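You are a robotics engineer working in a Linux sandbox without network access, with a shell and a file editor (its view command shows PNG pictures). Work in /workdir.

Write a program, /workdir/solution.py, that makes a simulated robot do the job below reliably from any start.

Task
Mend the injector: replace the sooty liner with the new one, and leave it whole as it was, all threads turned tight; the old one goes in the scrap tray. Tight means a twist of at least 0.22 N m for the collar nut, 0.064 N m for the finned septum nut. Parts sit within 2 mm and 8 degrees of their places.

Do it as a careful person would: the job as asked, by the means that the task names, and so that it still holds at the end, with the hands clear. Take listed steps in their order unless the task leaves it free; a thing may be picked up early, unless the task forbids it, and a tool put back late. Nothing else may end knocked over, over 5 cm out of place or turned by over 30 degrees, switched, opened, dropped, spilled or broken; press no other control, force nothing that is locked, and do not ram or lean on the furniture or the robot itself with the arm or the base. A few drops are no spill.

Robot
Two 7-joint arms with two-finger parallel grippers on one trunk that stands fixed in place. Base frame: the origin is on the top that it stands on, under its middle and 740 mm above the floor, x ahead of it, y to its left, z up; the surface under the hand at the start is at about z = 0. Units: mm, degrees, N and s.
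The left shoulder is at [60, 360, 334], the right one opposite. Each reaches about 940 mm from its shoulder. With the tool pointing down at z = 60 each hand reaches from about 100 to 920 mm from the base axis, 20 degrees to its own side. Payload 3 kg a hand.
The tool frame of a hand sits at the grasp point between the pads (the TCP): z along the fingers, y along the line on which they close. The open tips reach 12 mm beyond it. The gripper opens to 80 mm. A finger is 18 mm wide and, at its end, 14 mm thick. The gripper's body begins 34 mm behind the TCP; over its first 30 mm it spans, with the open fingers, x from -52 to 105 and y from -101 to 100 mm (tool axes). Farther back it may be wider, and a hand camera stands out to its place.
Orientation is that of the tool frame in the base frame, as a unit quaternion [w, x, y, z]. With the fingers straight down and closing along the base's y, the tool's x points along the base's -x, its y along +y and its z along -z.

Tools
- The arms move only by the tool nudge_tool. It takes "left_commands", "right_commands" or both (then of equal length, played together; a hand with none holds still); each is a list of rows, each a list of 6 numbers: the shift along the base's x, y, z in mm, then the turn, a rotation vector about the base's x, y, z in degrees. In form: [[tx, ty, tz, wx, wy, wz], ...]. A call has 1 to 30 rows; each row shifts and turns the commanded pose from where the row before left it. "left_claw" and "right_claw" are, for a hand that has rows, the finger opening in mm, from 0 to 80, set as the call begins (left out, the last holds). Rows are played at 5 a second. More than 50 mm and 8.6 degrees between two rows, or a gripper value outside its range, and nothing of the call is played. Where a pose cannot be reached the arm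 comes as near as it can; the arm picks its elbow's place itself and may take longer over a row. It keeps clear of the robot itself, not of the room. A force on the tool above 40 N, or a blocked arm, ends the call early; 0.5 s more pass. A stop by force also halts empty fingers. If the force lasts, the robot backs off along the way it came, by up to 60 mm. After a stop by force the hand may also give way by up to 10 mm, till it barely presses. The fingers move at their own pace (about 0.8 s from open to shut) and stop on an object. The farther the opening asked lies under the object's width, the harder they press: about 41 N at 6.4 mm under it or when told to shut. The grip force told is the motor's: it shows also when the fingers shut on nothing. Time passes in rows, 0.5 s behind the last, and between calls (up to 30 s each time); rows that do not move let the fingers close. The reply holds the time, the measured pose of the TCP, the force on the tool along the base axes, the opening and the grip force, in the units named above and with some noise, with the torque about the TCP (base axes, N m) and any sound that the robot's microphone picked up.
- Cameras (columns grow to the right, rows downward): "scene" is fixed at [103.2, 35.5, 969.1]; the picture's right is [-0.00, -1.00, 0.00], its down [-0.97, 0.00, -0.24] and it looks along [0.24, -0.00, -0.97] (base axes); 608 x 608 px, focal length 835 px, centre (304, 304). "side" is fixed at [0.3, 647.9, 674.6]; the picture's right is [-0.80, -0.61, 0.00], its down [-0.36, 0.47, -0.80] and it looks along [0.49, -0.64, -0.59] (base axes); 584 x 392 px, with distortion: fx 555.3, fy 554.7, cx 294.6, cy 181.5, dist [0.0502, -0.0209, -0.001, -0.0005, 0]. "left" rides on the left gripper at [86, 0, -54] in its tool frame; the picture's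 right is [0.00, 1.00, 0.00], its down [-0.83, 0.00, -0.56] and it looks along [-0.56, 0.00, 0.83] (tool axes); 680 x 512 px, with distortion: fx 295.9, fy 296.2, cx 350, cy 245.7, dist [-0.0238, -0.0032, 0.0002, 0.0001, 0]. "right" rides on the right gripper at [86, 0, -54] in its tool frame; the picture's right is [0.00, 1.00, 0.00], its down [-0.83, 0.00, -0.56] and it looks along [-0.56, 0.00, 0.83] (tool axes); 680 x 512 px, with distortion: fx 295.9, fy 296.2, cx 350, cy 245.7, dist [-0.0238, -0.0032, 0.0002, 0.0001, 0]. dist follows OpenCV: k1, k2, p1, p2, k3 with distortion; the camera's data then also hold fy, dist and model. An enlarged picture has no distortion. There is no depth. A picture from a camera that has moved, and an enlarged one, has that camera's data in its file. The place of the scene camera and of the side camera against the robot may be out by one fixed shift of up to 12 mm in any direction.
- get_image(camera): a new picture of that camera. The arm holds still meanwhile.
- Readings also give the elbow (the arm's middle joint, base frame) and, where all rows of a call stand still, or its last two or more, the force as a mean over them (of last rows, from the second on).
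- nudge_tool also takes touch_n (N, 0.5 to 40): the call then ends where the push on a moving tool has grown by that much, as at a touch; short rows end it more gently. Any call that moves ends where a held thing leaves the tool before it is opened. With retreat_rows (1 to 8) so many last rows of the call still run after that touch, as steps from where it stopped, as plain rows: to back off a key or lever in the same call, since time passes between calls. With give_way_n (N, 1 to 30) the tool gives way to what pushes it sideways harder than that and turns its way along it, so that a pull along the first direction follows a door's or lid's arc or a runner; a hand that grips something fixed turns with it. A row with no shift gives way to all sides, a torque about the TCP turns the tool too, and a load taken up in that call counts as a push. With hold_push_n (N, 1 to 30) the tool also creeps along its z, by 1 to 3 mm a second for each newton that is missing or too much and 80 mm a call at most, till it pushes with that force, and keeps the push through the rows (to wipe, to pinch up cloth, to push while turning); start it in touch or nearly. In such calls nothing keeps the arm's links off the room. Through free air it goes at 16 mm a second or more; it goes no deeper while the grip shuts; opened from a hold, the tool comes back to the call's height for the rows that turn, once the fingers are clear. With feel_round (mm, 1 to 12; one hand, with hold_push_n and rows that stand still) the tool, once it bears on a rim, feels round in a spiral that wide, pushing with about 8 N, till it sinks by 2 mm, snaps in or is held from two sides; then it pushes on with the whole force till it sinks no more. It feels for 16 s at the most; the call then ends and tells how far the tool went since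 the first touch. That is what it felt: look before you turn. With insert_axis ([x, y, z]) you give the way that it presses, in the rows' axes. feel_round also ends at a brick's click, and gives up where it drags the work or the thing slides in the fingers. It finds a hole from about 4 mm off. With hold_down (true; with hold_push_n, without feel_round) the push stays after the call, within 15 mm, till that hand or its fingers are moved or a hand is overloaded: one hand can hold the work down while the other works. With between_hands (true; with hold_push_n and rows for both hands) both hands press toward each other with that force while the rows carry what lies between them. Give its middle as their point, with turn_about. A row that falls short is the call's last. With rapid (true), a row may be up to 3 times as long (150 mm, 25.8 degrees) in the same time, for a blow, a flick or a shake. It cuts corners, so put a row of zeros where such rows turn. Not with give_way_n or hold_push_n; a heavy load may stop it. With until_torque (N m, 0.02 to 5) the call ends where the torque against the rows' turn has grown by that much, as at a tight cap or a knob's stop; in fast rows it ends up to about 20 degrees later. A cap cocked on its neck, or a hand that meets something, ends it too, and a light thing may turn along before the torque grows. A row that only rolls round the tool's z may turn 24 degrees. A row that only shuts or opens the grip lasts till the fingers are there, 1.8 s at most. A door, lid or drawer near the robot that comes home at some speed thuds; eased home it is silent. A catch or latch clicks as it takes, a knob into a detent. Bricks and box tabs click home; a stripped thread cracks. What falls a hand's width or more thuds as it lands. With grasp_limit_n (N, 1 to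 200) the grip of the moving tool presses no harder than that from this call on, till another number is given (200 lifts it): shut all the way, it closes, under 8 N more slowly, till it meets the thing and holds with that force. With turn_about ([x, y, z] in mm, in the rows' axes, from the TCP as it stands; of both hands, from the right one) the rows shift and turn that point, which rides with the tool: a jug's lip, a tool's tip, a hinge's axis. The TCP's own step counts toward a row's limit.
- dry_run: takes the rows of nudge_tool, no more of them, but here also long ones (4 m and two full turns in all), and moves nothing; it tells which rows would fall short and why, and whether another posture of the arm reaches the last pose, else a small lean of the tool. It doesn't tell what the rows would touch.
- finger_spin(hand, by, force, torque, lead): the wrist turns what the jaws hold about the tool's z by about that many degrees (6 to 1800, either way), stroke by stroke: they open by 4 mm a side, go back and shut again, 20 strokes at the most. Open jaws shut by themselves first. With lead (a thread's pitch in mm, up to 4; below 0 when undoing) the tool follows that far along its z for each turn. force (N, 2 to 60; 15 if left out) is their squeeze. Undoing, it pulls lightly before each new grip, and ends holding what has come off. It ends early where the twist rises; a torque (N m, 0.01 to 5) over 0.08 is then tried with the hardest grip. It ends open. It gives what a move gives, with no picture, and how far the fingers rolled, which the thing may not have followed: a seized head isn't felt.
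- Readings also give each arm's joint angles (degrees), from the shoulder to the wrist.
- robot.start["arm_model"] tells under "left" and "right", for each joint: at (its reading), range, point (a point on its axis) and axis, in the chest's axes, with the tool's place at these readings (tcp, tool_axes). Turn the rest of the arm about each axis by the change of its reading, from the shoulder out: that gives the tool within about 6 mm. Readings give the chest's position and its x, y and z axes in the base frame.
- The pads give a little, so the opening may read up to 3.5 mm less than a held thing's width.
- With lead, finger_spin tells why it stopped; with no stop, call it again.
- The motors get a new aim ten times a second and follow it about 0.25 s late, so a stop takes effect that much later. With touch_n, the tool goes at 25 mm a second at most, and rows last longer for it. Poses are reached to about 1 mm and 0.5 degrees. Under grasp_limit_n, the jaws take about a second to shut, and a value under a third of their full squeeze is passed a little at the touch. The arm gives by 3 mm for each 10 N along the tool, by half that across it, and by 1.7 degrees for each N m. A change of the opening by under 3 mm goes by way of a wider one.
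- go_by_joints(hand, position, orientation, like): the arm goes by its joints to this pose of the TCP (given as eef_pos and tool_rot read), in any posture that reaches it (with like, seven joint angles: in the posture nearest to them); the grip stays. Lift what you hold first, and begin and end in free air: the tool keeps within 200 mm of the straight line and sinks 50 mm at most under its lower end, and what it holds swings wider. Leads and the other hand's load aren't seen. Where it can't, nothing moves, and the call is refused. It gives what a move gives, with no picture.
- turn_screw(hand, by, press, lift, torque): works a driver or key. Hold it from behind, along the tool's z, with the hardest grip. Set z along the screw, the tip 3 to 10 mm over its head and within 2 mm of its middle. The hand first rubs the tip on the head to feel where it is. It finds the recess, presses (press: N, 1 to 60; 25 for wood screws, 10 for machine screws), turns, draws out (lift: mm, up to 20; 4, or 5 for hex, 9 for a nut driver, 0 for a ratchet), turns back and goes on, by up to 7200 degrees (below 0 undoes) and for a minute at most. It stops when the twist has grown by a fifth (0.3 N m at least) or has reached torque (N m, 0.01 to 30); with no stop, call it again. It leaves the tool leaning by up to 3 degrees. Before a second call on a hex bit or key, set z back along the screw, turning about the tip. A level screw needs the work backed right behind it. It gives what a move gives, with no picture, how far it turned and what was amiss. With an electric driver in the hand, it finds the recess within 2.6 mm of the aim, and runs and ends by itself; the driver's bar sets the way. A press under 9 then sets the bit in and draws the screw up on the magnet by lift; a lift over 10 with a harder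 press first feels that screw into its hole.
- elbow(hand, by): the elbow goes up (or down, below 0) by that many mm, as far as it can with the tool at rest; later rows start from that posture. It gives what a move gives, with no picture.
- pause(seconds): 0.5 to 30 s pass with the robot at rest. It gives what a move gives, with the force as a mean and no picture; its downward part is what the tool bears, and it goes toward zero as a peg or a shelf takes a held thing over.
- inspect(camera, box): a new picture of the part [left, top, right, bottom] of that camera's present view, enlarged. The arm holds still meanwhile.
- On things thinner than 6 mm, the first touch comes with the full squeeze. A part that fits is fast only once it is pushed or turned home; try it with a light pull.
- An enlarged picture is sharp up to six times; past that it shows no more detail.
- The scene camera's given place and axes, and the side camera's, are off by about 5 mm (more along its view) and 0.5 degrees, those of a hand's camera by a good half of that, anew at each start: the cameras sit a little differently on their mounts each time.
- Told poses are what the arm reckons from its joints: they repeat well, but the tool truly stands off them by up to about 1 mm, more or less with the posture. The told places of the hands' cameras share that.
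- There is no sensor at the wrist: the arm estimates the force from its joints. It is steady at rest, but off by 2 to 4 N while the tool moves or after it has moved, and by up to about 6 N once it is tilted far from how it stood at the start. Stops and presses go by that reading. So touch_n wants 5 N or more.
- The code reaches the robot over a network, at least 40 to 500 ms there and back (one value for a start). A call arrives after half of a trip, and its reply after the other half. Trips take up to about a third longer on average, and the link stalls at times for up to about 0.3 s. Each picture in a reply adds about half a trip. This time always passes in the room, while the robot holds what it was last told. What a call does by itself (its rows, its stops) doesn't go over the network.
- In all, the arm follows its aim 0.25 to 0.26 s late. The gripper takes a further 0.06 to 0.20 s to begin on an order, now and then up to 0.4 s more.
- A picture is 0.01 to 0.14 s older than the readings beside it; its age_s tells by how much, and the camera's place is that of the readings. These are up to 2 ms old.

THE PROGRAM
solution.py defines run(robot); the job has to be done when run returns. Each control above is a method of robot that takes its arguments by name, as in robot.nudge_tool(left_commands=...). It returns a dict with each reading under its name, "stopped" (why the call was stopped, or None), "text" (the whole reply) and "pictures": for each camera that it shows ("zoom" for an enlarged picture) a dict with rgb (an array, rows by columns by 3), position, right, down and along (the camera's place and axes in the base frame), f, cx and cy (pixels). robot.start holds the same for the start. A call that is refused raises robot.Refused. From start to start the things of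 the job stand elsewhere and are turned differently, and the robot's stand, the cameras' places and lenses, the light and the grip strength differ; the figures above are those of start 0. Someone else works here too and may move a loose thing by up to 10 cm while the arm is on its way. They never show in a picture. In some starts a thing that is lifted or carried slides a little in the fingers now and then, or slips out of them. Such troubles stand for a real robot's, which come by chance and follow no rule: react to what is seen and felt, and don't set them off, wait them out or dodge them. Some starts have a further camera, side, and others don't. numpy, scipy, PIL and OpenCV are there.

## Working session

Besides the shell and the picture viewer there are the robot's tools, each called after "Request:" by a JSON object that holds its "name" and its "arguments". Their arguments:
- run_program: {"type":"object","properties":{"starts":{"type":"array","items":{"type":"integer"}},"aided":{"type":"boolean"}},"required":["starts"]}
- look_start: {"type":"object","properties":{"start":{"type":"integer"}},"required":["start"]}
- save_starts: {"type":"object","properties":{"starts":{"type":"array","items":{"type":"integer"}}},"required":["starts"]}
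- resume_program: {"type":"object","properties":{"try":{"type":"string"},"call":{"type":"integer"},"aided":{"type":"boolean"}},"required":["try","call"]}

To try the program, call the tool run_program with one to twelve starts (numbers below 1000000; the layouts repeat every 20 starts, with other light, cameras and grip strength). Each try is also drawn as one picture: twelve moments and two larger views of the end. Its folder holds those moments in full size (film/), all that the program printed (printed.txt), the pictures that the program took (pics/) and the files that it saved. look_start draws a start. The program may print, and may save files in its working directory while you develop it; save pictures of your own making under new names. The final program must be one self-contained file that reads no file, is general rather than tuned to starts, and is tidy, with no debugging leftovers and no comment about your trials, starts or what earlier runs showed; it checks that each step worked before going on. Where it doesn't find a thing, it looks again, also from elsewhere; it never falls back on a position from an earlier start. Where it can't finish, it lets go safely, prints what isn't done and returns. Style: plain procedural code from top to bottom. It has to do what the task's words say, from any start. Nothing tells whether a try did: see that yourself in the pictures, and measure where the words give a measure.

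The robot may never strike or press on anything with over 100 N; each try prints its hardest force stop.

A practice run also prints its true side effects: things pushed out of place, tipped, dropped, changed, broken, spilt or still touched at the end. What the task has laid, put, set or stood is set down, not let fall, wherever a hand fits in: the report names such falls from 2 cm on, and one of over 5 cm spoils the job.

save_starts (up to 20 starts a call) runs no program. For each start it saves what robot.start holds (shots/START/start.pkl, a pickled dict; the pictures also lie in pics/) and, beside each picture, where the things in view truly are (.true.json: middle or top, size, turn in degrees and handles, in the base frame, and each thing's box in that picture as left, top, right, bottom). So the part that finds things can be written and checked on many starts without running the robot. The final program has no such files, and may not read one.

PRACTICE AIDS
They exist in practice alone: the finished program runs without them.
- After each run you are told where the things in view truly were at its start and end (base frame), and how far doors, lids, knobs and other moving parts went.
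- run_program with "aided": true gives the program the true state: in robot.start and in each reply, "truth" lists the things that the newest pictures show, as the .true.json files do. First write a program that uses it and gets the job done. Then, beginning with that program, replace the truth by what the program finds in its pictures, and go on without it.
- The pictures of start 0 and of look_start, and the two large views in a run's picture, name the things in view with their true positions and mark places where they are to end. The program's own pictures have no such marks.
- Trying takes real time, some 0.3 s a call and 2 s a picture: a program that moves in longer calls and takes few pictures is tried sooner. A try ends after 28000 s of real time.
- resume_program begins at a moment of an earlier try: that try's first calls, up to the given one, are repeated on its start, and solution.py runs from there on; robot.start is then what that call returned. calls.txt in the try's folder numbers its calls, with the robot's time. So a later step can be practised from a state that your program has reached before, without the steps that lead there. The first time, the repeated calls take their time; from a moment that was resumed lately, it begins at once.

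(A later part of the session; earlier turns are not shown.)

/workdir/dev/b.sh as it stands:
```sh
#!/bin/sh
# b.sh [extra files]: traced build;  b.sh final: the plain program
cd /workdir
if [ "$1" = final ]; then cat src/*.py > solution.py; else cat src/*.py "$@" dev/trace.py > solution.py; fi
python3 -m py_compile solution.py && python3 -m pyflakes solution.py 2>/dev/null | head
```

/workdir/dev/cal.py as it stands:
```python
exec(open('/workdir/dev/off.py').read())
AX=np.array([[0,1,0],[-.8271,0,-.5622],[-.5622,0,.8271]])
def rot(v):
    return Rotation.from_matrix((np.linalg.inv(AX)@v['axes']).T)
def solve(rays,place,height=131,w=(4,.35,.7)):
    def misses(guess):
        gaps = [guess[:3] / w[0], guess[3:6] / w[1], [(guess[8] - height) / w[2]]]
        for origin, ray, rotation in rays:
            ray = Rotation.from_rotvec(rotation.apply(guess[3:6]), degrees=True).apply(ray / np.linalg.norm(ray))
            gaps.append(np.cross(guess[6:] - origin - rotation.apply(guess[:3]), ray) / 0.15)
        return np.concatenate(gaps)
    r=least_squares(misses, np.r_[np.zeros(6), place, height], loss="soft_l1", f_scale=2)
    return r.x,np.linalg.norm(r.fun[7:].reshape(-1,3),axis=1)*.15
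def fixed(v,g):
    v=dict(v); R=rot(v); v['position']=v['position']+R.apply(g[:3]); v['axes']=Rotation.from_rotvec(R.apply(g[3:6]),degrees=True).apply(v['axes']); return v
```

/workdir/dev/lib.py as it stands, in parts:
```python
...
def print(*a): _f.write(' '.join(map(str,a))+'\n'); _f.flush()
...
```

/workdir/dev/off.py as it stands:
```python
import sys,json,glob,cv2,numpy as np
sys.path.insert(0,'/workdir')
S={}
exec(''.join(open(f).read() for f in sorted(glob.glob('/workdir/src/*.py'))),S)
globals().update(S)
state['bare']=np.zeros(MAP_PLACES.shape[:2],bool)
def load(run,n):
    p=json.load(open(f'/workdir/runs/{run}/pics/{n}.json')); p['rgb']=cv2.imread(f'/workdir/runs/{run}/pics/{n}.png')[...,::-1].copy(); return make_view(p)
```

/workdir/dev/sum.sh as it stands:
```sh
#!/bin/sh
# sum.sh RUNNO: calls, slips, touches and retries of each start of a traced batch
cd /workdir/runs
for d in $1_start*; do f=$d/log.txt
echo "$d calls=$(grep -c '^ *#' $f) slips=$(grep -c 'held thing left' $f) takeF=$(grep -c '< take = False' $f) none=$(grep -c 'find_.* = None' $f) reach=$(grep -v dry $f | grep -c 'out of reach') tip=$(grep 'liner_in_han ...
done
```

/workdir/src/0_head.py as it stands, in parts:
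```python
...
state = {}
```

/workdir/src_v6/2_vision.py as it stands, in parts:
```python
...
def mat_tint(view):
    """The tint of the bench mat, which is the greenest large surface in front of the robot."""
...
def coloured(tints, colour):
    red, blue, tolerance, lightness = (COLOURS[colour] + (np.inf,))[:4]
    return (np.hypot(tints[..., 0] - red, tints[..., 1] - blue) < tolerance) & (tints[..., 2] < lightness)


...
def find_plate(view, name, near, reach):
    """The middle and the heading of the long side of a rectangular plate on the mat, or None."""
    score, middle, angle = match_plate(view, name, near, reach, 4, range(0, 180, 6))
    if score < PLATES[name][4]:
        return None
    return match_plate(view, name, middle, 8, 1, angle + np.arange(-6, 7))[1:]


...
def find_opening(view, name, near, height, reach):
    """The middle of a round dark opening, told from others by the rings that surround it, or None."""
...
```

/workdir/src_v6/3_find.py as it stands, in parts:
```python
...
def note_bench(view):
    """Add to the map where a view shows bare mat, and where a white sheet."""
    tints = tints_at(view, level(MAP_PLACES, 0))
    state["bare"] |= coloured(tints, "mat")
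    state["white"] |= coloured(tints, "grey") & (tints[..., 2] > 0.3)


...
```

```bash
cd /workdir && python3 - <<'E'
exec(open('/workdir/dev/cal.py').read())
run='057_start1007'
state['white']=state['bare'].copy()
v=load(run,'001_zoom'); v['tint']-=mat_tint(v); note_bench(v)
mat=mat_tint(load(run,'008_zoom')); print(mat); rays=[]
for n in ('011','014','016','019','021','023'):
    v=load(run,n+'_zoom'); v['tint']-=mat
    h=find_opening(v,'nut',np.array([324.7,113.6]),131,20); print(n,h,v['position'])
    if h is not None: rays.append((v['position'],np.append(h,131)-v['position'],rot(v)))
g,res=solve(rays,[324.7,113.6]); print(g.round(2),res.round(2))
for n in ('028','051','101','124','167','181'):
    v=load(run,n+'_zoom'); v['tint']-=mat
    print(n,find_plate(fixed(v,g),'injector',np.array([326.,116]),150))
t=v['tint']; im=np.dstack([coloured(t,'navy'),coloured(t,'mat'),coloured(t,'black')]).astype(np.uint8)*255
cv2.imwrite('pics/a.png',np.hstack([im,cv2.imread(f'runs/{run}/pics/014_zoom.png')[:im.shape[0]]]) if cv2.imread(f'runs/{run}/pics/014_zoom.png').shape[0]>=im.shape[0] else np.hstack([im,cv2.resize(cv2.imread(f'runs/{run}/pics/014_zoom.png'),im.shape[1::-1])]))
E
```

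```text
[-0.23709515 -0.10543261  5.449916  ]
011 [325.12915466 113.51805837] [293.6  60.1 270.1]
014 None [420.8 122.5 270. ]
016 [324.36441252 116.97825086] [250.9 150.5 270.1]
019 [325.41617652 116.66366334] [238.5 126.8 212.4]
021 [326.20307863 113.26506893] [310.5  28.9 212.7]
023 [329.99510943 114.39207241] [408.9  99.6 213.2]
[-3.1000e+00 -1.0500e+00  9.8000e-01  1.1000e-01 -1.5000e-01 -2.7000e-01
  3.2746e+02  1.1562e+02  1.3104e+02] [0.11 0.15 0.2  0.11 0.13]
028 (array([327., 116.]), 62.0)
051 (array([329., 117.]), 62.0)
101 (array([328., 118.]), 62.0)
124 (array([329., 118.]), 63.0)
167 (array([328., 118.]), 63.0)
181 (array([329., 118.]), 63.0)
```

View /workdir/pics/a.png

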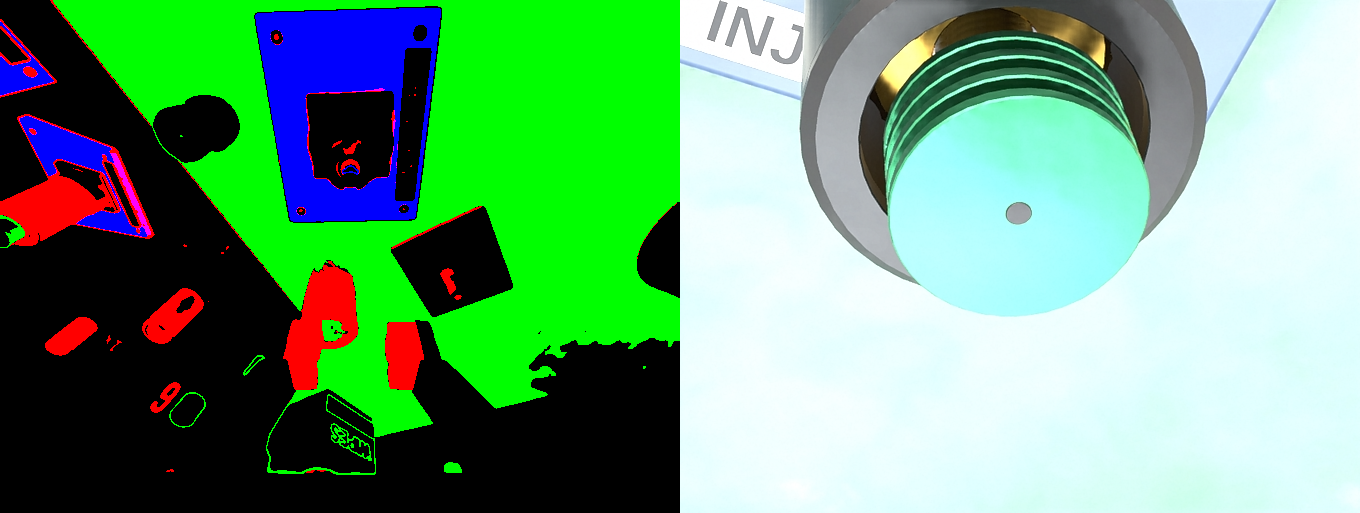

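```bash
cd /workdir && dev/b.sh; echo ok
```

```text
ok
```

Request:
{"name": "run_program", "arguments": {"starts": [1007,1011]}}

```text
start 1007: the program ran to its end; ended at 377 s after 253 calls; force stops 0; side effects: none; picture: runs/058_start1007/film.png
truly, at the start (base frame, mm): injector base middle [327.0, 116.0, 42.0], turned -118.0 degrees; liner middle [304.0, 278.0, 47.0], turned -88.0 degrees; finned septum nut middle [327.0, 116.0, 123.0], turned -118.0 degrees; heat guard middle [327.0, 116.0, 77.0], turned -118.0 degrees; scrap tray top [287.0, -90.0, 4.0], turned -80.0 degrees; green wipes box middle [580.0, 485.0, 40.0], turned -82.0 degrees; injector leaflet middle [555.0, 99.0, 133.0], turned -95.0 degrees; new liner stand middle [296.0, 278.0, 21.0], turned -88.0 degrees; purple glove carton middle [580.0, -285.0, 35.0], turned -96.0 degrees; scrap tray middle [287.0, -90.0, 11.0], turned -80.0 degrees
truly, at the end (base frame, mm): injector base middle [327.0, 116.0, 42.0], turned -118.0 degrees; liner middle [327.0, 116.0, 61.0], turned -97.0 degrees; collar nut middle [327.0, 116.0, 83.0], turned -111.0 degrees; finned septum nut middle [327.0, 116.0, 123.0], turned -118.0 degrees; heat guard middle [327.0, 116.0, 77.0], turned -118.0 degrees; sooty liner middle [286.0, -89.0, 8.0], turned -160.0 degrees; scrap tray top [288.0, -92.0, 4.0], turned -80.0 degrees; green wipes box middle [580.0, 485.0, 40.0], turned -82.0 degrees; purple glove carton middle [580.0, -285.0, 35.0], turned -96.0 degrees
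The injector is mended.

start 1011: the program ran to its end; ended at 364 s after 244 calls; force stops 0; side effects: none; picture: runs/058_start1011/film.png
truly, at the start (base frame, mm): injector base middle [198.0, -42.0, 42.0], turned -123.0 degrees; liner middle [234.0, 130.0, 47.0], turned -91.0 degrees; collar nut middle [198.0, -42.0, 83.0], turned -123.0 degrees; finned septum nut middle [198.0, -42.0, 123.0], turned -123.0 degrees; heat guard middle [198.0, -42.0, 77.0], turned -123.0 degrees; scrap tray top [234.0, -248.0, 4.0], turned -79.0 degrees; injector leaflet middle [502.0, -107.0, 133.0], turned -84.0 degrees; purple glove carton middle [530.0, -435.0, 35.0], turned -96.0 degrees; scrap tray middle [234.0, -248.0, 11.0], turned -79.0 degrees
truly, at the end (base frame, mm): injector base middle [198.0, -43.0, 42.0], turned -123.0 degrees; liner middle [198.0, -43.0, 61.0], turned -97.0 degrees; collar nut middle [198.0, -43.0, 83.0], turned -107.0 degrees; finned septum nut middle [199.0, -43.0, 123.0], turned -124.0 degrees; heat guard middle [198.0, -43.0, 77.0], turned -122.0 degrees; sooty liner middle [236.0, -248.0, 8.0], turned -179.0 degrees; scrap tray top [234.0, -250.0, 4.0], turned -79.0 degrees; purple glove carton middle [530.0, -435.0, 35.0], turned -96.0 degrees; green wipes box middle [530.0, 335.0, 40.0], turned -82.0 degrees
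The injector is mended.
```

```bash
cd /workdir; dev/sum.sh 058; grep "CAL\|find_plate view injector\|find_opening view nut\|find_band\|find_patch\|bore\|hanging\|find_plate view stand\|find_plate view tray\|guard_shows\|find_opening view guard" runs/058_start1007/log.txt | sed 's/, /,/g' | cut -c1-130; python3 - <<'E'
import cv2,numpy as np,glob
a=[cv2.resize(cv2.imread(f'/workdir/runs/{r}/pics/000_right.png'),(680,512)) for r in ('057_start1007','058_start1007')]
b=[cv2.resize(cv2.imread(f'/workdir/runs/{r}/pics/008_zoom.png'),(680,512)) for r in ('057_start1007','058_start1007')]
cv2.imwrite('/workdir/pics/a.png',np.vstack([np.hstack(a),np.hstack(b)]))
E
```

```text
058_start1007 calls=253 slips=0 takeF=0 none=3 reach=0 tip=[-0.78,-0.5,77.12]  rod=0.33  spun=TT feel=97.00 96.70  The injector is mended.
058_start1011 calls=244 slips=0 takeF=0 none=0 reach=0 tip=[-0.88,-0.65,76.62]  rod=0.30  spun=TT feel=96.70 96.80  The injector is mended.
  < find_plate view injector [300.0,0.0] 450 = ([331.0,118.0],62.00)
  < find_plate view stand [300.0,0.0] 450 = ([300.0,282.0],92.00)
  < find_plate view tray [300.0,0.0] 450 = ([288.0,-92.0],99.00)
 < find_plate view injector [331.0,118.0] 150 = ([326.0,116.0],62.00)
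 < find_opening view nut [326.0,116.0] 131 15 = [324.99,113.61]
  < find_opening view nut [324.99,113.61] 131 20 = [325.16,113.59]
  < find_opening view nut [324.99,113.61] 131 20 = [329.75,114.12]
  < find_opening view nut [324.99,113.61] 131 20 = [324.64,116.73]
  < find_opening view nut [324.99,113.61] 131 20 = [325.42,116.78]
  < find_opening view nut [324.99,113.61] 131 20 = [326.35,113.1]
  < find_opening view nut [324.99,113.61] 131 20 = [329.66,114.5]
 CAL ([-3.6,-0.85,0.93],[0.11,0.1,-0.18])
 < find_plate view injector [326.0,116.0] 150 = ([327.0,116.0],62.00)
 < find_opening view nut [327.0,116.0] 131 15 = [327.35,115.86]
 < guard_shows view [327.35,115.86] = True
 < find_plate view injector [327.0,116.0] 150 = ([327.0,115.0],62.00)
 < find_opening view nut [327.0,115.0] 131 15 = [327.3,115.39]
 < find_plate view injector [327.0,115.0] 150 = ([327.0,116.0],62.00)
 < find_opening view nut [327.0,116.0] 131 15 = [327.09,115.79]
 < find_plate view injector [327.0,116.0] 150 = ([329.0,118.0],62.00)
 < find_patch view arr [329.0,118.0] 99 15 (15,90) = [326.79,115.86]
  < find_plate view tray [281.99,-96.39] 150 = ([286.99,-91.39],100.00)
  < find_plate view stand [293.99,277.61] 150 = ([296.99,277.61],92.00)
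  < find_patch view arr [296.99,277.61] 79.50 20 (6,80) = [303.45,275.36]
  < find_band view [296.99,277.61] 86.50 20 = [304.57,277.57]
  < find_plate view injector [329.0,118.0] 150 = ([328.0,117.0],62.00)
   < hanging_tip view = (-0.50,75.90)
  < find_opening view bore [328.0,117.0] 84 15 = [327.03,115.35]
 < find_plate view injector [328.0,117.0] 150 = ([329.0,118.0],62.00)
 < find_patch view arr [329.0,118.0] 93 8 (6,80) = [325.73,113.21]
 < find_band view [329.0,118.0] 100 8 = [326.91,115.39]
   < find_patch view arr [410.7,49.1] 46 130 (350,1500) = [408.78,49.92]
   < find_opening view nut [408.78,49.92] 51 25 = [409.27,49.82]
  < find_plate view injector [329.0,118.0] 150 = ([329.0,118.0],62.00)
  < find_patch view arr [329.0,118.0] 93 15 (6,80) = [325.47,113.16]
  < find_band view [329.0,118.0] 100 15 = [326.67,115.32]
 < find_plate view injector [329.0,118.0] 150 = ([328.0,116.0],63.00)
 < find_opening view nut [328.0,116.0] 131 15 = [327.02,115.96]
   < find_opening view guard [409.7,219.8] 74 130 = [409.53,221.23]
   < find_opening view guard [409.53,221.23] 74 25 = None
   < find_opening view guard [409.53,221.23] 74 25 = None
   < find_opening view guard [409.53,221.23] 74 25 = None
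   < find_opening view guard [409.7,219.8] 74 130 = [409.22,312.56]
   < find_opening view guard [409.22,312.56] 74 25 = [408.3,313.47]
  < find_plate view injector [328.0,116.0] 150 = ([328.0,118.0],62.00)
  < find_opening view nut [328.0,118.0] 131 15 = [327.07,116.38]
 < find_plate view injector [328.0,118.0] 150 = ([327.0,116.0],62.00)
 < find_opening view nut [327.0,116.0] 131 15 = [327.02,116.17]
 < guard_shows view [327.02,116.17] = True
```

View /workdir/pics/a.png

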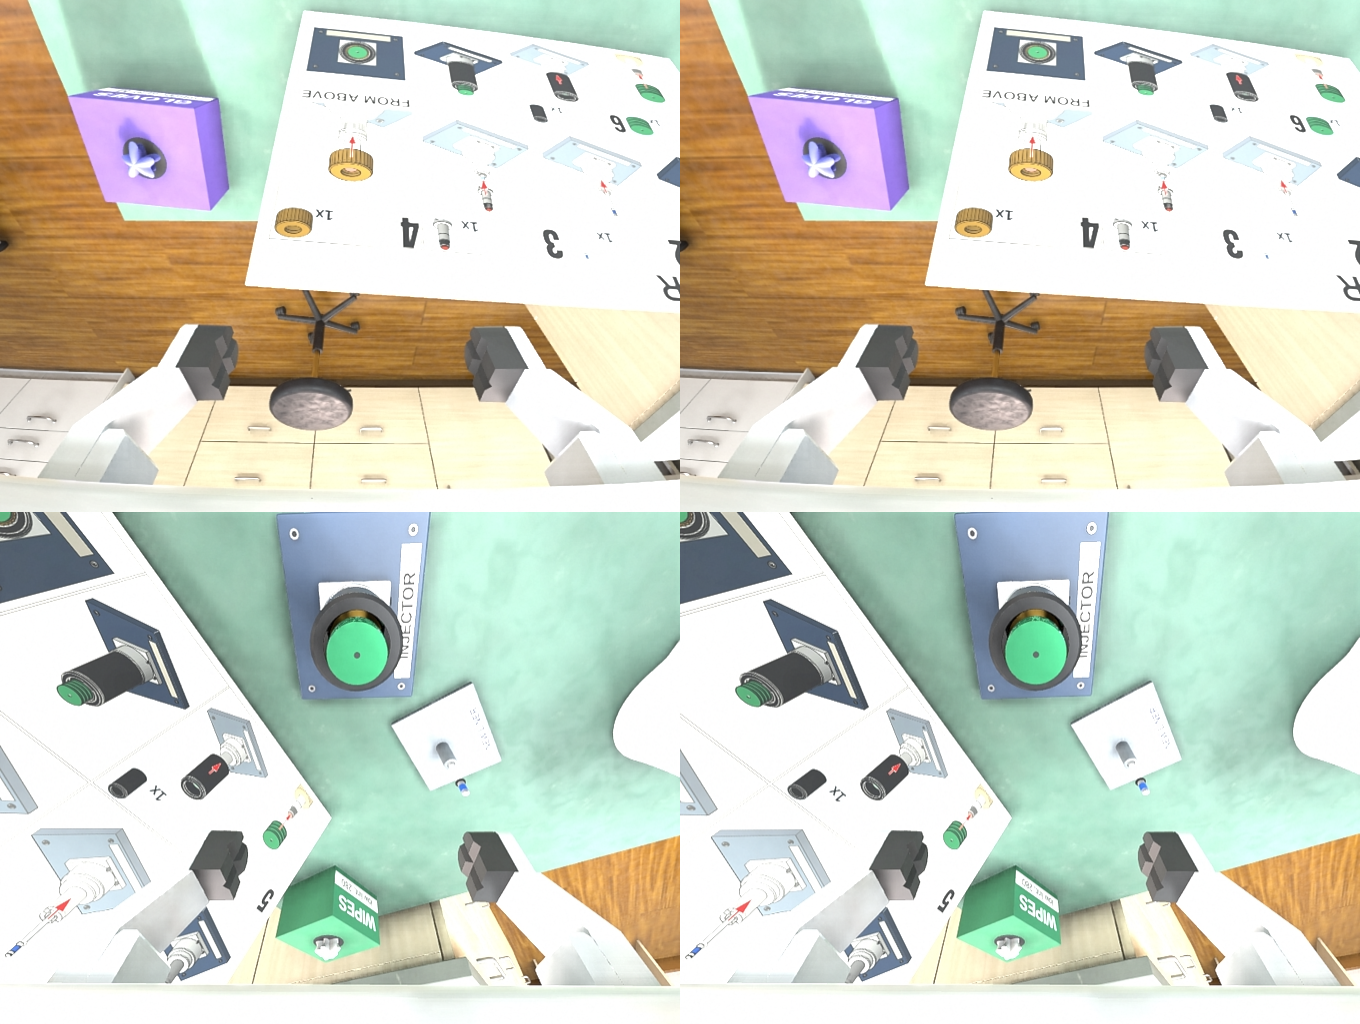

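```bash
cd /workdir; ls; wc -l src/*.py; cat src/0_head.py
```

```text
__pycache__
dev
final_v1.py
pics
runs
shots
solution.py
src
src_v1
src_v2
src_v3
src_v4
src_v5
src_v6
start0
   78 src/0_head.py
  167 src/1_motion.py
  241 src/2_vision.py
  228 src/3_find.py
  788 src/4_job.py
 1502 total
"""Replace the sooty liner of an injector with the new one and put the injector together again.

Lengths are in mm, angles in degrees, forces in N. A place is x, y in the base frame.
The guard comes off, the collar nut is undone, and the head is lifted off with both nuts on it.
Guard and head wait on the bench while the liners are changed.
"""
import cv2
import numpy as np
from scipy import ndimage
from scipy.optimize import least_squares, minimize
from scipy.spatial.transform import Rotation

# The robot.
SHOULDERS = {"left": np.array([60.0, 360.0]), "right": np.array([60.0, -360.0])}
MAST = np.zeros(2)
FEET = [SHOULDERS["left"], SHOULDERS["right"], MAST]
RESTS = {"left": np.array([400.0, 490.0]), "right": np.array([430.0, -430.0])}
REST_HEIGHT = 420
STRAIGHT_DOWN = Rotation.from_matrix(np.diag([-1.0, 1.0, -1.0]))
FINGERTIP = 12
SHOULDER_HEIGHT = 334
WRIST = 210
# Points on the hand, in its own axes: the bar that carries the fingers, the camera's spine across it, and the wrist.
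HAND_BODY = np.array([(x, y, z) for x in (-26, -9, 9, 26) for y in range(-104, 105, 13) for z in (-34, -67, -100)]
                     + [(x, y, z) for x in range(-52, 105, 13) for y in (-18, 0, 18) for z in (-40, -70, -100)]
                     + [(x, y, z) for x in (-55, 0, 55) for y in (-55, 0, 55) for z in range(-130, -281, -30)])
CARRY_HEIGHT = 215
STILL = [0.0] * 6
TRIES = 8

# Heights on the whole injector.
NUT_TOP = 131
GUARD_TOP = 114
GUARD_FOOT = 40
HEAD_FOOT = 80
NECK_TOP = 84
LINER_TOP = 100
# The nuts: the twists (N m) at which they are tight, the collar's width, and the keys' play to either side.
COLLAR_TWIST = 0.22
SEPTUM_TWIST = 0.064
COLLAR_WIDTH = 33
KEY_PLAY = 8.5
# The liner: its size, the middle of its band below its top, and its top while in the stand.
LINER_LENGTH = 78
LINER_WIDTH = 6.3
BAND_DEPTH = 7
STAND_LINER_TOP = 86.5
STAND_TOP = 42
TRAY_FLOOR = 4
# Parts that wait on the bench: width, height of the top there, grip below the top, grip force.
PARTS = {"guard": (50, GUARD_TOP - GUARD_FOOT, 10, 25), "head": (30, NUT_TOP - HEAD_FOOT, 5, 20)}
# Rings round the guard's axis, which runs along x from its foot to its chamfered top.
GUARD_RINGS = np.array([(way, radius * np.cos(angle), radius * np.sin(angle))
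                        for way, radius in ((-37, 25), (35, 25), (37, 23)) for angle in np.radians(range(0, 360, 6))])
# Grips that stand a lying guard up: the hand's heading counted from the guard's top, its tilt before and after.
RIGHTINGS = [(0, 40, -35), (180, -10, 65), (180, -20, 55), (0, 30, -45)]
# The room asked for the hand at a stray part, beside and above other things: ample first, then less and less.
ROOMS = [(22, 3), (14, 0), (8, -3)]

# Tints relative to the mat's: red, blue, tolerance, and for some the greatest lightness.
COLOURS = {"mat": (0.0, -0.02, 0.14), "grey": (0.19, 0.14, 0.11), "black": (0.21, 0.14, 0.12, -0.3),
           "navy": (0.08, 0.31, 0.12), "yellow": (0.42, -0.85, 0.3), "green": (-0.8, -0.3, 0.68),
           "orange": (0.55, -0.5, 0.19)}
# What shows as a rectangle from above: length, width, height, colour, least score.
PLATES = {"injector": (140, 110, 6, "navy", 0.42), "stand": (110, 90, 6, "grey", 0.62),
          "tray": (130, 100, 18, "yellow", 0.5), "guard": (74, 50, 25, "black", 0.48)}
PLATE_TOPS = {"injector": 14, "stand": 10, "tray": 22}
# Dark openings: radius, rings (inner radius, outer radius, weight), least score.
OPENINGS = {"nut": (1.5, [(0, 1.1, -1), (2.5, 13, 1), (17, 21, -0.3)], 0.45),
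            "bore": (3.5, [(0, 3, -1), (4.3, 6, 0.6), (8, 11, 0.4)], 0.7),
            "guard": (17.5, [(0, 15, -1), (19, 23, 0.5), (28, 34, 0.5)], 0.7),
            "upturned guard": (21.7, [(14, 20, -1), (23, 25, 0.5), (28, 34, 0.5)], 0.8)}
# The map of the bench.
MAP_MIDDLE = np.array([300.0, 0.0])
MAP_STEP = 5
MAP_PLACES = MAP_MIDDLE + MAP_STEP * np.dstack(np.meshgrid(np.arange(-90, 91), np.arange(-90, 91)))

state = {}
```

```bash
cd /workdir; cat src/1_motion.py src/2_vision.py
```

```text
# ---------------------------------------------------------------- moving

def call(control, **arguments):
    reply = getattr(state["robot"], control)(**arguments)
    if "right_eef_pos" in reply:
        state["reading"] = reply
    return reply


def reading(name):
    return state["reading"][state["hand"] + "_" + name]


def position():
    return np.array(reading("eef_pos"), float)


def attitude():
    return Rotation.from_quat(np.roll(reading("tool_rot"), -1))


def direction(angle):
    return np.array([np.cos(np.radians(angle)), np.sin(np.radians(angle))])


def angle_of(vector):
    return np.degrees(np.arctan2(vector[1], vector[0]))


def wrap(angle, period=360):
    return (angle + period / 2) % period - period / 2


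def heading():
    """The way that the hand's camera faces."""
    return angle_of(attitude().apply([-1, 0, 0]))


def bearing(place):
    """The easiest heading at a place: away from the shoulder."""
    return angle_of(place - SHOULDERS[state["hand"]])


def pointing(yaw, tilt=None):
    """Fingers down at a heading. A tilt lifts the camera's side; if none is named, that of the work in hand holds."""
    return Rotation.from_euler("ZY", [yaw, state["tilt"] if tilt is None else tilt], degrees=True) * STRAIGHT_DOWN


def winding(point, rotation):
    """The heading of a pose, counted on from the bearing there by the way that the wrist can turn."""
    middling = bearing(point[:2]) + 45
    return middling + wrap(angle_of(rotation.apply([-1, 0, 0])) - middling)


def steps_through(poses):
    """The shifts and turns that lead from the present pose through others, each a position and a rotation."""
    steps, point, rotation = [], position(), attitude()
    for next_point, next_rotation in poses:
        turn = winding(next_point, next_rotation) - winding(point, rotation)
        if abs(turn) > 150:
            steps.append(np.array([0, 0, 0, 0, 0, turn - 100 * np.sign(turn)]))
            rotation = Rotation.from_rotvec(steps[-1][3:], degrees=True) * rotation
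        steps.append(np.append(next_point - point, (next_rotation * rotation.inv()).as_rotvec(degrees=True)))
        point, rotation = next_point, next_rotation
    return steps


def split(step, pace):
    count = int(max(1, np.ceil(np.linalg.norm(step[:3]) / pace), np.ceil(np.linalg.norm(step[3:]) / 8)))
    return [step / count] * count


def in_reach(poses):
    rows = [step.tolist() for step in steps_through(poses)]
    return "fall short" not in call("dry_run", **{state["hand"] + "_commands": rows})["text"]


def play(rows, claw=None, may_jam=False, **options):
    """Play rows; returns None, or what ended them: "touch", "slip" or "reach". Raises at an unforeseen overload."""
    hand = state["hand"]
    if claw is not None:
        options[hand + "_claw"] = claw
    for first in range(0, len(rows), 30):
        options[hand + "_commands"] = [[float(value) for value in row] for row in rows[first:first + 30]]
        reply = call("nudge_tool", **options)
        stopped = reply["stopped"] or ""
        if "left the tool" in stopped:
            return "slip"
        if stopped and (may_jam or "touch_n" in options):
            return "touch"
        if stopped:
            raise RuntimeError("the arm was stopped: " + stopped)
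        if "out of reach" in reply["text"]:
            return "reach"
    return None


def move(place, height, rotation=None, pace=35, **options):
    """Go straight to a pose; where the arm falls short, try again with the elbow elsewhere."""
    target = (np.append(place, height), attitude() if rotation is None else rotation)
    for elbow_lift in (0, 200, -120):
        if elbow_lift:
            call("elbow", hand=state["hand"], by=elbow_lift)
        outcome = play([row for step in steps_through([target]) for row in split(step, pace)], **options)
        if outcome != "reach":
            break
    return outcome


def rise(height, pace=25):
    return move(position()[:2], height, pace=pace)


def travel(place, height, yaw, claw=None):
    """Go through free air: up first, down last. False if the held thing slipped out on the way."""
    legs = [(place, height)]
    if position()[2] < height - 10:
        legs.insert(0, (position()[:2], height))
    elif position()[2] > height + 10 and np.linalg.norm(position()[:2] - place) > 40:
        legs.insert(0, (place, position()[2]))
    for index, (leg_place, leg_height) in enumerate(legs):
        rising = index == 0 and leg_height > position()[2] + 10
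        if move(leg_place, leg_height, None if rising and len(legs) > 1 else pointing(yaw), claw=claw) == "slip":
            return False
    if np.linalg.norm(position() - np.append(place, height)) > 12:
        raise RuntimeError("the hand can't reach the place it needs")
    return True


def lower(place, heights, yaw, touch=6):
    """Feel down through the heights, steering back onto the place each time; returns what ended it early."""
    for height in heights:
        outcome = move(place, height, pointing(yaw), pace=5, touch_n=touch)
        if outcome:
            return outcome
    return None


def roll(angle, first_rows=(), **options):
    """Turn the hand about the upright, anticlockwise from above."""
    count = int(np.ceil(abs(angle) / 23)) or 1
    return play(list(first_rows) + [[0, 0, 0, 0, 0, angle / count]] * count, **options)


def grip(force):
    play([STILL], claw=0, grasp_limit_n=force)


def release(opening):
    play([STILL], claw=opening)


def holding(width):
    return width - 3.5 < reading("opening") < width + 2 and reading("gripper_force") > 1.5


def rest(hand):
    """Send a hand up and out of the way."""
    worker, state["hand"] = state["hand"], hand
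    rise(REST_HEIGHT if position()[2] > 250 else 250, 45)
    rotation = pointing(bearing(RESTS[hand]), 0)
    if move(RESTS[hand], REST_HEIGHT, rotation, pace=45) == "reach":
        call("go_by_joints", hand=hand, position=np.append(RESTS[hand], REST_HEIGHT).tolist(),
             orientation=np.roll(rotation.as_quat(), 1).tolist(), like=state["robot"].start[hand + "_joint angles"])
    state["hand"] = worker


# ---------------------------------------------------------------- reading pictures

def make_view(picture):
    """A picture as tints (log red/green, log blue/green, log green) with its camera's geometry."""
    logs = np.log(cv2.GaussianBlur(picture["rgb"].astype(np.float32), (0, 0), 1.0) + 4)
    return {"tint": np.dstack([logs[..., 0] - logs[..., 1], logs[..., 2] - logs[..., 1], logs[..., 1]]),
            "position": np.array(picture["position"], float),
            "axes": np.array([picture["right"], picture["down"], picture["along"]], float),
            "f": picture["f"],
            "centre": np.array([picture["cx"], picture["cy"]]) - 0.5}


def to_pixels(view, points):
    local = (points - view["position"]) @ view["axes"].T
    return view["centre"] + view["f"] * local[..., :2] / np.maximum(local[..., 2:], 1.0)


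def to_plane(view, pixel, height):
    """The x, y where a pixel's ray meets a level plane."""
    ray = np.append((pixel - view["centre"]) / view["f"], 1.0) @ view["axes"]
    return (view["position"] + ray * (height - view["position"][2]) / min(ray[2], -1e-3))[:2]


def tints_at(view, points):
    """The tints seen at a two-dimensional array of points; NaN outside the picture."""
    pixels = to_pixels(view, points).astype(np.float32)
    return cv2.remap(view["tint"], pixels[..., 0], pixels[..., 1], cv2.INTER_LINEAR, borderValue=(np.nan,) * 3)


def square(half, step):
    """Offsets x, y of a square grid."""
    count = int(half / step)
    line = np.arange(-count, count + 1) * float(step)
    return np.dstack(np.meshgrid(line, line))


def level(places, height):
    return np.concatenate([places, np.full(places.shape[:-1] + (1,), float(height))], axis=-1)


def mat_tint(view):
    """The tint of the bench mat, which is the greenest large surface in front of the robot."""
    tints = tints_at(view, level(MAP_PLACES, 0))
    in_front = np.all(abs(MAP_PLACES - [250, 0]) <= [150, 300], axis=-1)
    tints = tints[(in_front | state["bare"]) & np.isfinite(tints[..., 0])]
    low, high = np.percentile(tints[:, 0], [10, 45])
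    return np.median(tints[(tints[:, 0] >= low) & (tints[:, 0] <= high)], axis=0)


def coloured(tints, colour):
    red, blue, tolerance, lightness = (COLOURS[colour] + (np.inf,))[:4]
    return (np.hypot(tints[..., 0] - red, tints[..., 1] - blue) < tolerance) & (tints[..., 2] < lightness)


def best_match(image, kernel, allowed):
    """The highest response of a kernel among the allowed cells, and that cell."""
    response = cv2.filter2D(image.astype(np.float32), -1, kernel.astype(np.float32), borderType=cv2.BORDER_CONSTANT)
    response[~allowed] = -np.inf
    cell = np.unravel_index(np.argmax(response), response.shape)
    return response[cell], cell


def match_plate(view, name, near, reach, step, angles):
    height, colour = PLATES[name][2:4]
    places = square(reach + 110, step) + near
    tints = tints_at(view, level(places, height))
    grounds = ("mat", "navy", "yellow") if name == "guard" else ("mat",)
    image = coloured(tints, colour).astype(float) - np.any([coloured(tints, ground) for ground in grounds], axis=0)
    allowed = np.linalg.norm(places - near, axis=-1) <= reach
    for foot in FEET:
        allowed &= np.linalg.norm(places - foot, axis=-1) > 110
    offsets = square(110, step)
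    best = (-np.inf, near, 0.0)
    for angle in angles:
        beyond = beyond_plate(offsets, name, angle)
        inside = np.clip(-beyond / step + 0.5, 0, 1) * (beyond > -30)
        around = np.clip(beyond / step + 0.5, 0, 1) * (beyond < 14)
        score, cell = best_match(image, (inside / inside.sum() - around / around.sum()) / 2, allowed)
        if score > best[0]:
            best = (score, places[cell], float(angle))
    return best


def find_plate(view, name, near, reach):
    """The middle and the heading of the long side of a rectangular plate on the mat, or None."""
    score, middle, angle = match_plate(view, name, near, reach, 4, range(0, 180, 6))
    if score < PLATES[name][4]:
        return None
    return match_plate(view, name, middle, 8, 1, angle + np.arange(-6, 7))[1:]


def find_patch(view, mask, near, height, reach, areas):
    """The place of the patch in a mask that has a fitting area (mm2) and lies nearest, or None."""
    count, _, stats, middles = cv2.connectedComponentsWithStats(mask.astype(np.uint8))
    found = None
    for index in range(1, count):
        place = to_plane(view, middles[index], height)
        depth = (np.append(place, height) - view["position"]) @ view["axes"][2]
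        area = stats[index, cv2.CC_STAT_AREA] * (depth / view["f"]) ** 2
        if areas[0] < area < areas[1] and np.linalg.norm(place - near) < reach:
            found, reach = place, np.linalg.norm(place - near)
    return found


def fit_dark_circle(view, middle, height, radius):
    """Fit the rim of a dark disc; returns its middle, or None if the rim isn't that circle."""
    spokes = np.array([direction(angle) for angle in range(0, 360, 6)])
    slack = min(0.5 * radius, 3.0)
    radii = np.linspace(radius - slack, radius + slack, 61)
    for _ in range(2):
        light = np.exp(tints_at(view, level(middle + spokes[:, None] * radii[:, None], height))[..., 2] / 2)
        slope = np.nan_to_num(ndimage.gaussian_filter1d(light, 3, axis=1, order=1, mode="nearest"))
        rim = radii[np.argmax(slope, axis=1)]
        fit = least_squares(lambda p: spokes @ p[:2] + p[2] - rim, [0, 0, radius], loss="cauchy", f_scale=slack / 10)
        middle = middle + fit.x[:2]
    if np.mean(abs(fit.fun) < slack / 4) < 0.6 or abs(fit.x[2] - radius) > 0.7 * slack:
        return None
    return middle


def find_opening(view, name, near, height, reach):
    """The middle of a round dark opening, told from others by the rings that surround it, or None."""
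    radius, rings, least = OPENINGS[name]
    step = max(radius / 6, reach / 150)
    places = square(reach + rings[-1][1], step) + near
    tints = tints_at(view, level(places, height))
    image = coloured(tints, "green") if name == "nut" else np.nan_to_num(np.clip(tints[..., 2], -2.2, 0.3))
    distance = np.linalg.norm(square(rings[-1][1], step), axis=-1)
    kernel = np.zeros(distance.shape)
    for inner, outer, weight in rings:
        ring = (distance >= inner) & (distance <= outer)
        kernel += weight * ring / ring.sum()
    score, cell = best_match(image, kernel, np.linalg.norm(places - near, axis=-1) <= reach)
    return fit_dark_circle(view, places[cell], height, radius) if score > least else None


def find_band(view, near, top, reach):
    """The axis of an upright new liner, told by its blue band, whose near side is what shows."""
    red, blue = view["tint"][..., 0], view["tint"][..., 1]
    place = find_patch(view, (blue - red > 0.8) & (red < 0), near, top - BAND_DEPTH, reach, (6, 80))
    if place is None:
        return None
    return place + np.pi / 8 * LINER_WIDTH * direction(angle_of(place - view["position"][:2]))


def find_axis(view, name, near, top, reach):
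    """The axis of the new liner, of the sooty liner or of an opening, with its top at that height; or None."""
    if name == "new liner":
        return find_band(view, near, top, reach)
    if name == "sooty liner":
        return find_patch(view, coloured(view["tint"], "orange"), near, top - 1, reach, (15, 90))
    return find_opening(view, name, near, top, reach)


def find_rod(view, near, reach, height):
    """The contrast, middle and heading of what looks most like a liner lying at that height."""
    places = square(reach + 50, 1) + near
    tints = np.nan_to_num(tints_at(view, level(places, height)))
    image = (tints @ [1, 0.5, -0.1]).astype(np.float32)
    offsets, best = square(42, 1), (-np.inf, near, 0.0)
    for angle in range(0, 180, 3):
        along, across = abs(offsets @ direction(angle)), offsets @ direction(angle + 90)
        strips = [np.clip(2.5 - abs(across - shift), 0, 1) * (along < LINER_LENGTH / 2) for shift in (0, -7, 7)]
        rod, left, right = (cv2.filter2D(image, -1, (strip / strip.sum()).astype(np.float32)) for strip in strips)
        contrast = np.where(np.linalg.norm(places - near, axis=-1) <= reach, rod - np.maximum(left, right), -np.inf)
        cell = np.unravel_index(np.argmax(contrast), contrast.shape)
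        if contrast[cell] > best[0]:
            best = (contrast[cell], places[cell], float(angle))
    return best


def guard_shows(view, axis):
    """Whether the guard's black rim stands round the injector's axis."""
    towards = angle_of(view["position"][:2] - axis)
    rim = np.array([[axis + 22 * direction(towards + angle) for angle in range(-60, 61, 5)]])
    return np.mean(coloured(tints_at(view, level(rim, GUARD_TOP)), "black")) > 0.7


def outline_contrast(view, pose, gap):
    """How much lighter it is a gap outside than a gap inside the outline of a lying guard.
    Its pose is x, y, z of its middle, and the heading and the rise of the way to its top."""
    points = pose[:3] + Rotation.from_euler("ZY", [pose[3], -pose[4]], degrees=True).apply(GUARD_RINGS)
    corners = cv2.convexHull(to_pixels(view, points).astype(np.float32))[:, 0]
    corners = np.vstack([corners, corners[0]])
    ways = np.append(0, np.cumsum(np.linalg.norm(np.diff(corners, axis=0), axis=1)))
    edge = np.array([np.interp(np.arange(300) / 300 * ways[-1], ways, corners[:, axis]) for axis in (1, 0)])
    outward = (np.roll(edge, 1, axis=1) - np.roll(edge, -1, axis=1))[::-1] * [[1], [-1]]
    outward *= gap * view["f"] / np.linalg.norm(pose[:3] - view["position"]) / np.linalg.norm(outward, axis=0)
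    outside, inside = (ndimage.map_coordinates(view["tint"][..., 2], edge + side * outward, order=1, mode="nearest")
                       for side in (1, -1))
    return np.mean(np.tanh((outside - inside) / 0.3))


def fit_lying_guard(views, guesses, gaps):
    """Bring a lying guard's outline onto the pictures, ever more finely; the best fit's contrast and pose."""
    fits = []
    for pose in guesses:
        for gap in gaps:
            simplex = pose + gap * np.eye(6, 5, -1) * [1, 1, 1, 2, 2]
            fit = minimize(lambda guess: -np.mean([outline_contrast(view, guess, gap) for view in views]), pose,
                           method="Nelder-Mead", options={"initial_simplex": simplex, "xatol": 0.05, "fatol": 1e-4})
            pose = fit.x
        fits.append(fit)
    best = min(fits, key=lambda fit: fit.fun)
    return -best.fun, best.x


def lying_guard(views, near):
    """The pose of the guard where it lies flat or leans on something near a place, or None."""
    sightings = [found for found in (find_plate(view, "guard", near, 35) for view in views) if found is not None]
    if not sightings:
        return None
    middle = np.mean([place for place, _ in sightings], axis=0)
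    guesses = [np.r_[middle, 25 + abs(slope) / 2, angle, slope] for _, angle in sightings for slope in (0, 25, -25)]
    _, pose = fit_lying_guard(views, guesses, (5, 2))
    contrast, pose = fit_lying_guard(views, [pose, pose * [1, 1, 1, 1, -1] + [0, 0, 0, 180, 0]], (1, 0.4))
    return pose if contrast > 0.35 and 20 < pose[2] < 60 else None


def hanging_tip(view):
    """How far to the left of and below the hand the held glass liner's end shows; None unless mat lies behind it."""
    step = 0.15
    y, z = np.meshgrid(np.arange(-14, 14, step), np.arange(45, 112, step))
    upright = pointing(heading(), 0)
    tints = tints_at(view, position() + np.dstack([0 * y, y, z]) @ upright.as_matrix().T)
    eye = upright.inv().apply(view["position"] - position())
    stretch = (LINER_LENGTH - eye[2]) / eye[0]
    across, along = np.moveaxis(square(12, step), -1, 0)
    beyond = np.hypot(across, np.maximum(along, 0) / stretch) - LINER_WIDTH / 2
    inside, around = (beyond < 0) & (beyond > -1.5), (beyond > 0) & (beyond < 1.5)
    weight = np.where(along > 0, 2.5, 1.0)
    kernel = inside * weight / (inside * weight).sum() - around * weight / (around * weight).sum()
    image = np.nan_to_num(tints[..., 2] + 1.5 * tints[..., 0])
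    score, cell = best_match(image, kernel, (abs(y) < 6) & (abs(z - LINER_LENGTH) < 20))
    gap = np.hypot(y - y[cell], np.maximum(z - z[cell], 0) / stretch)
    behind = (gap > 4.2) & (gap < 6.5) & (z > z[cell] - 12)
    if score < 0.08 or np.mean(coloured(tints, "mat")[behind]) < 0.9:
        return None
    return y[cell], z[cell]
```

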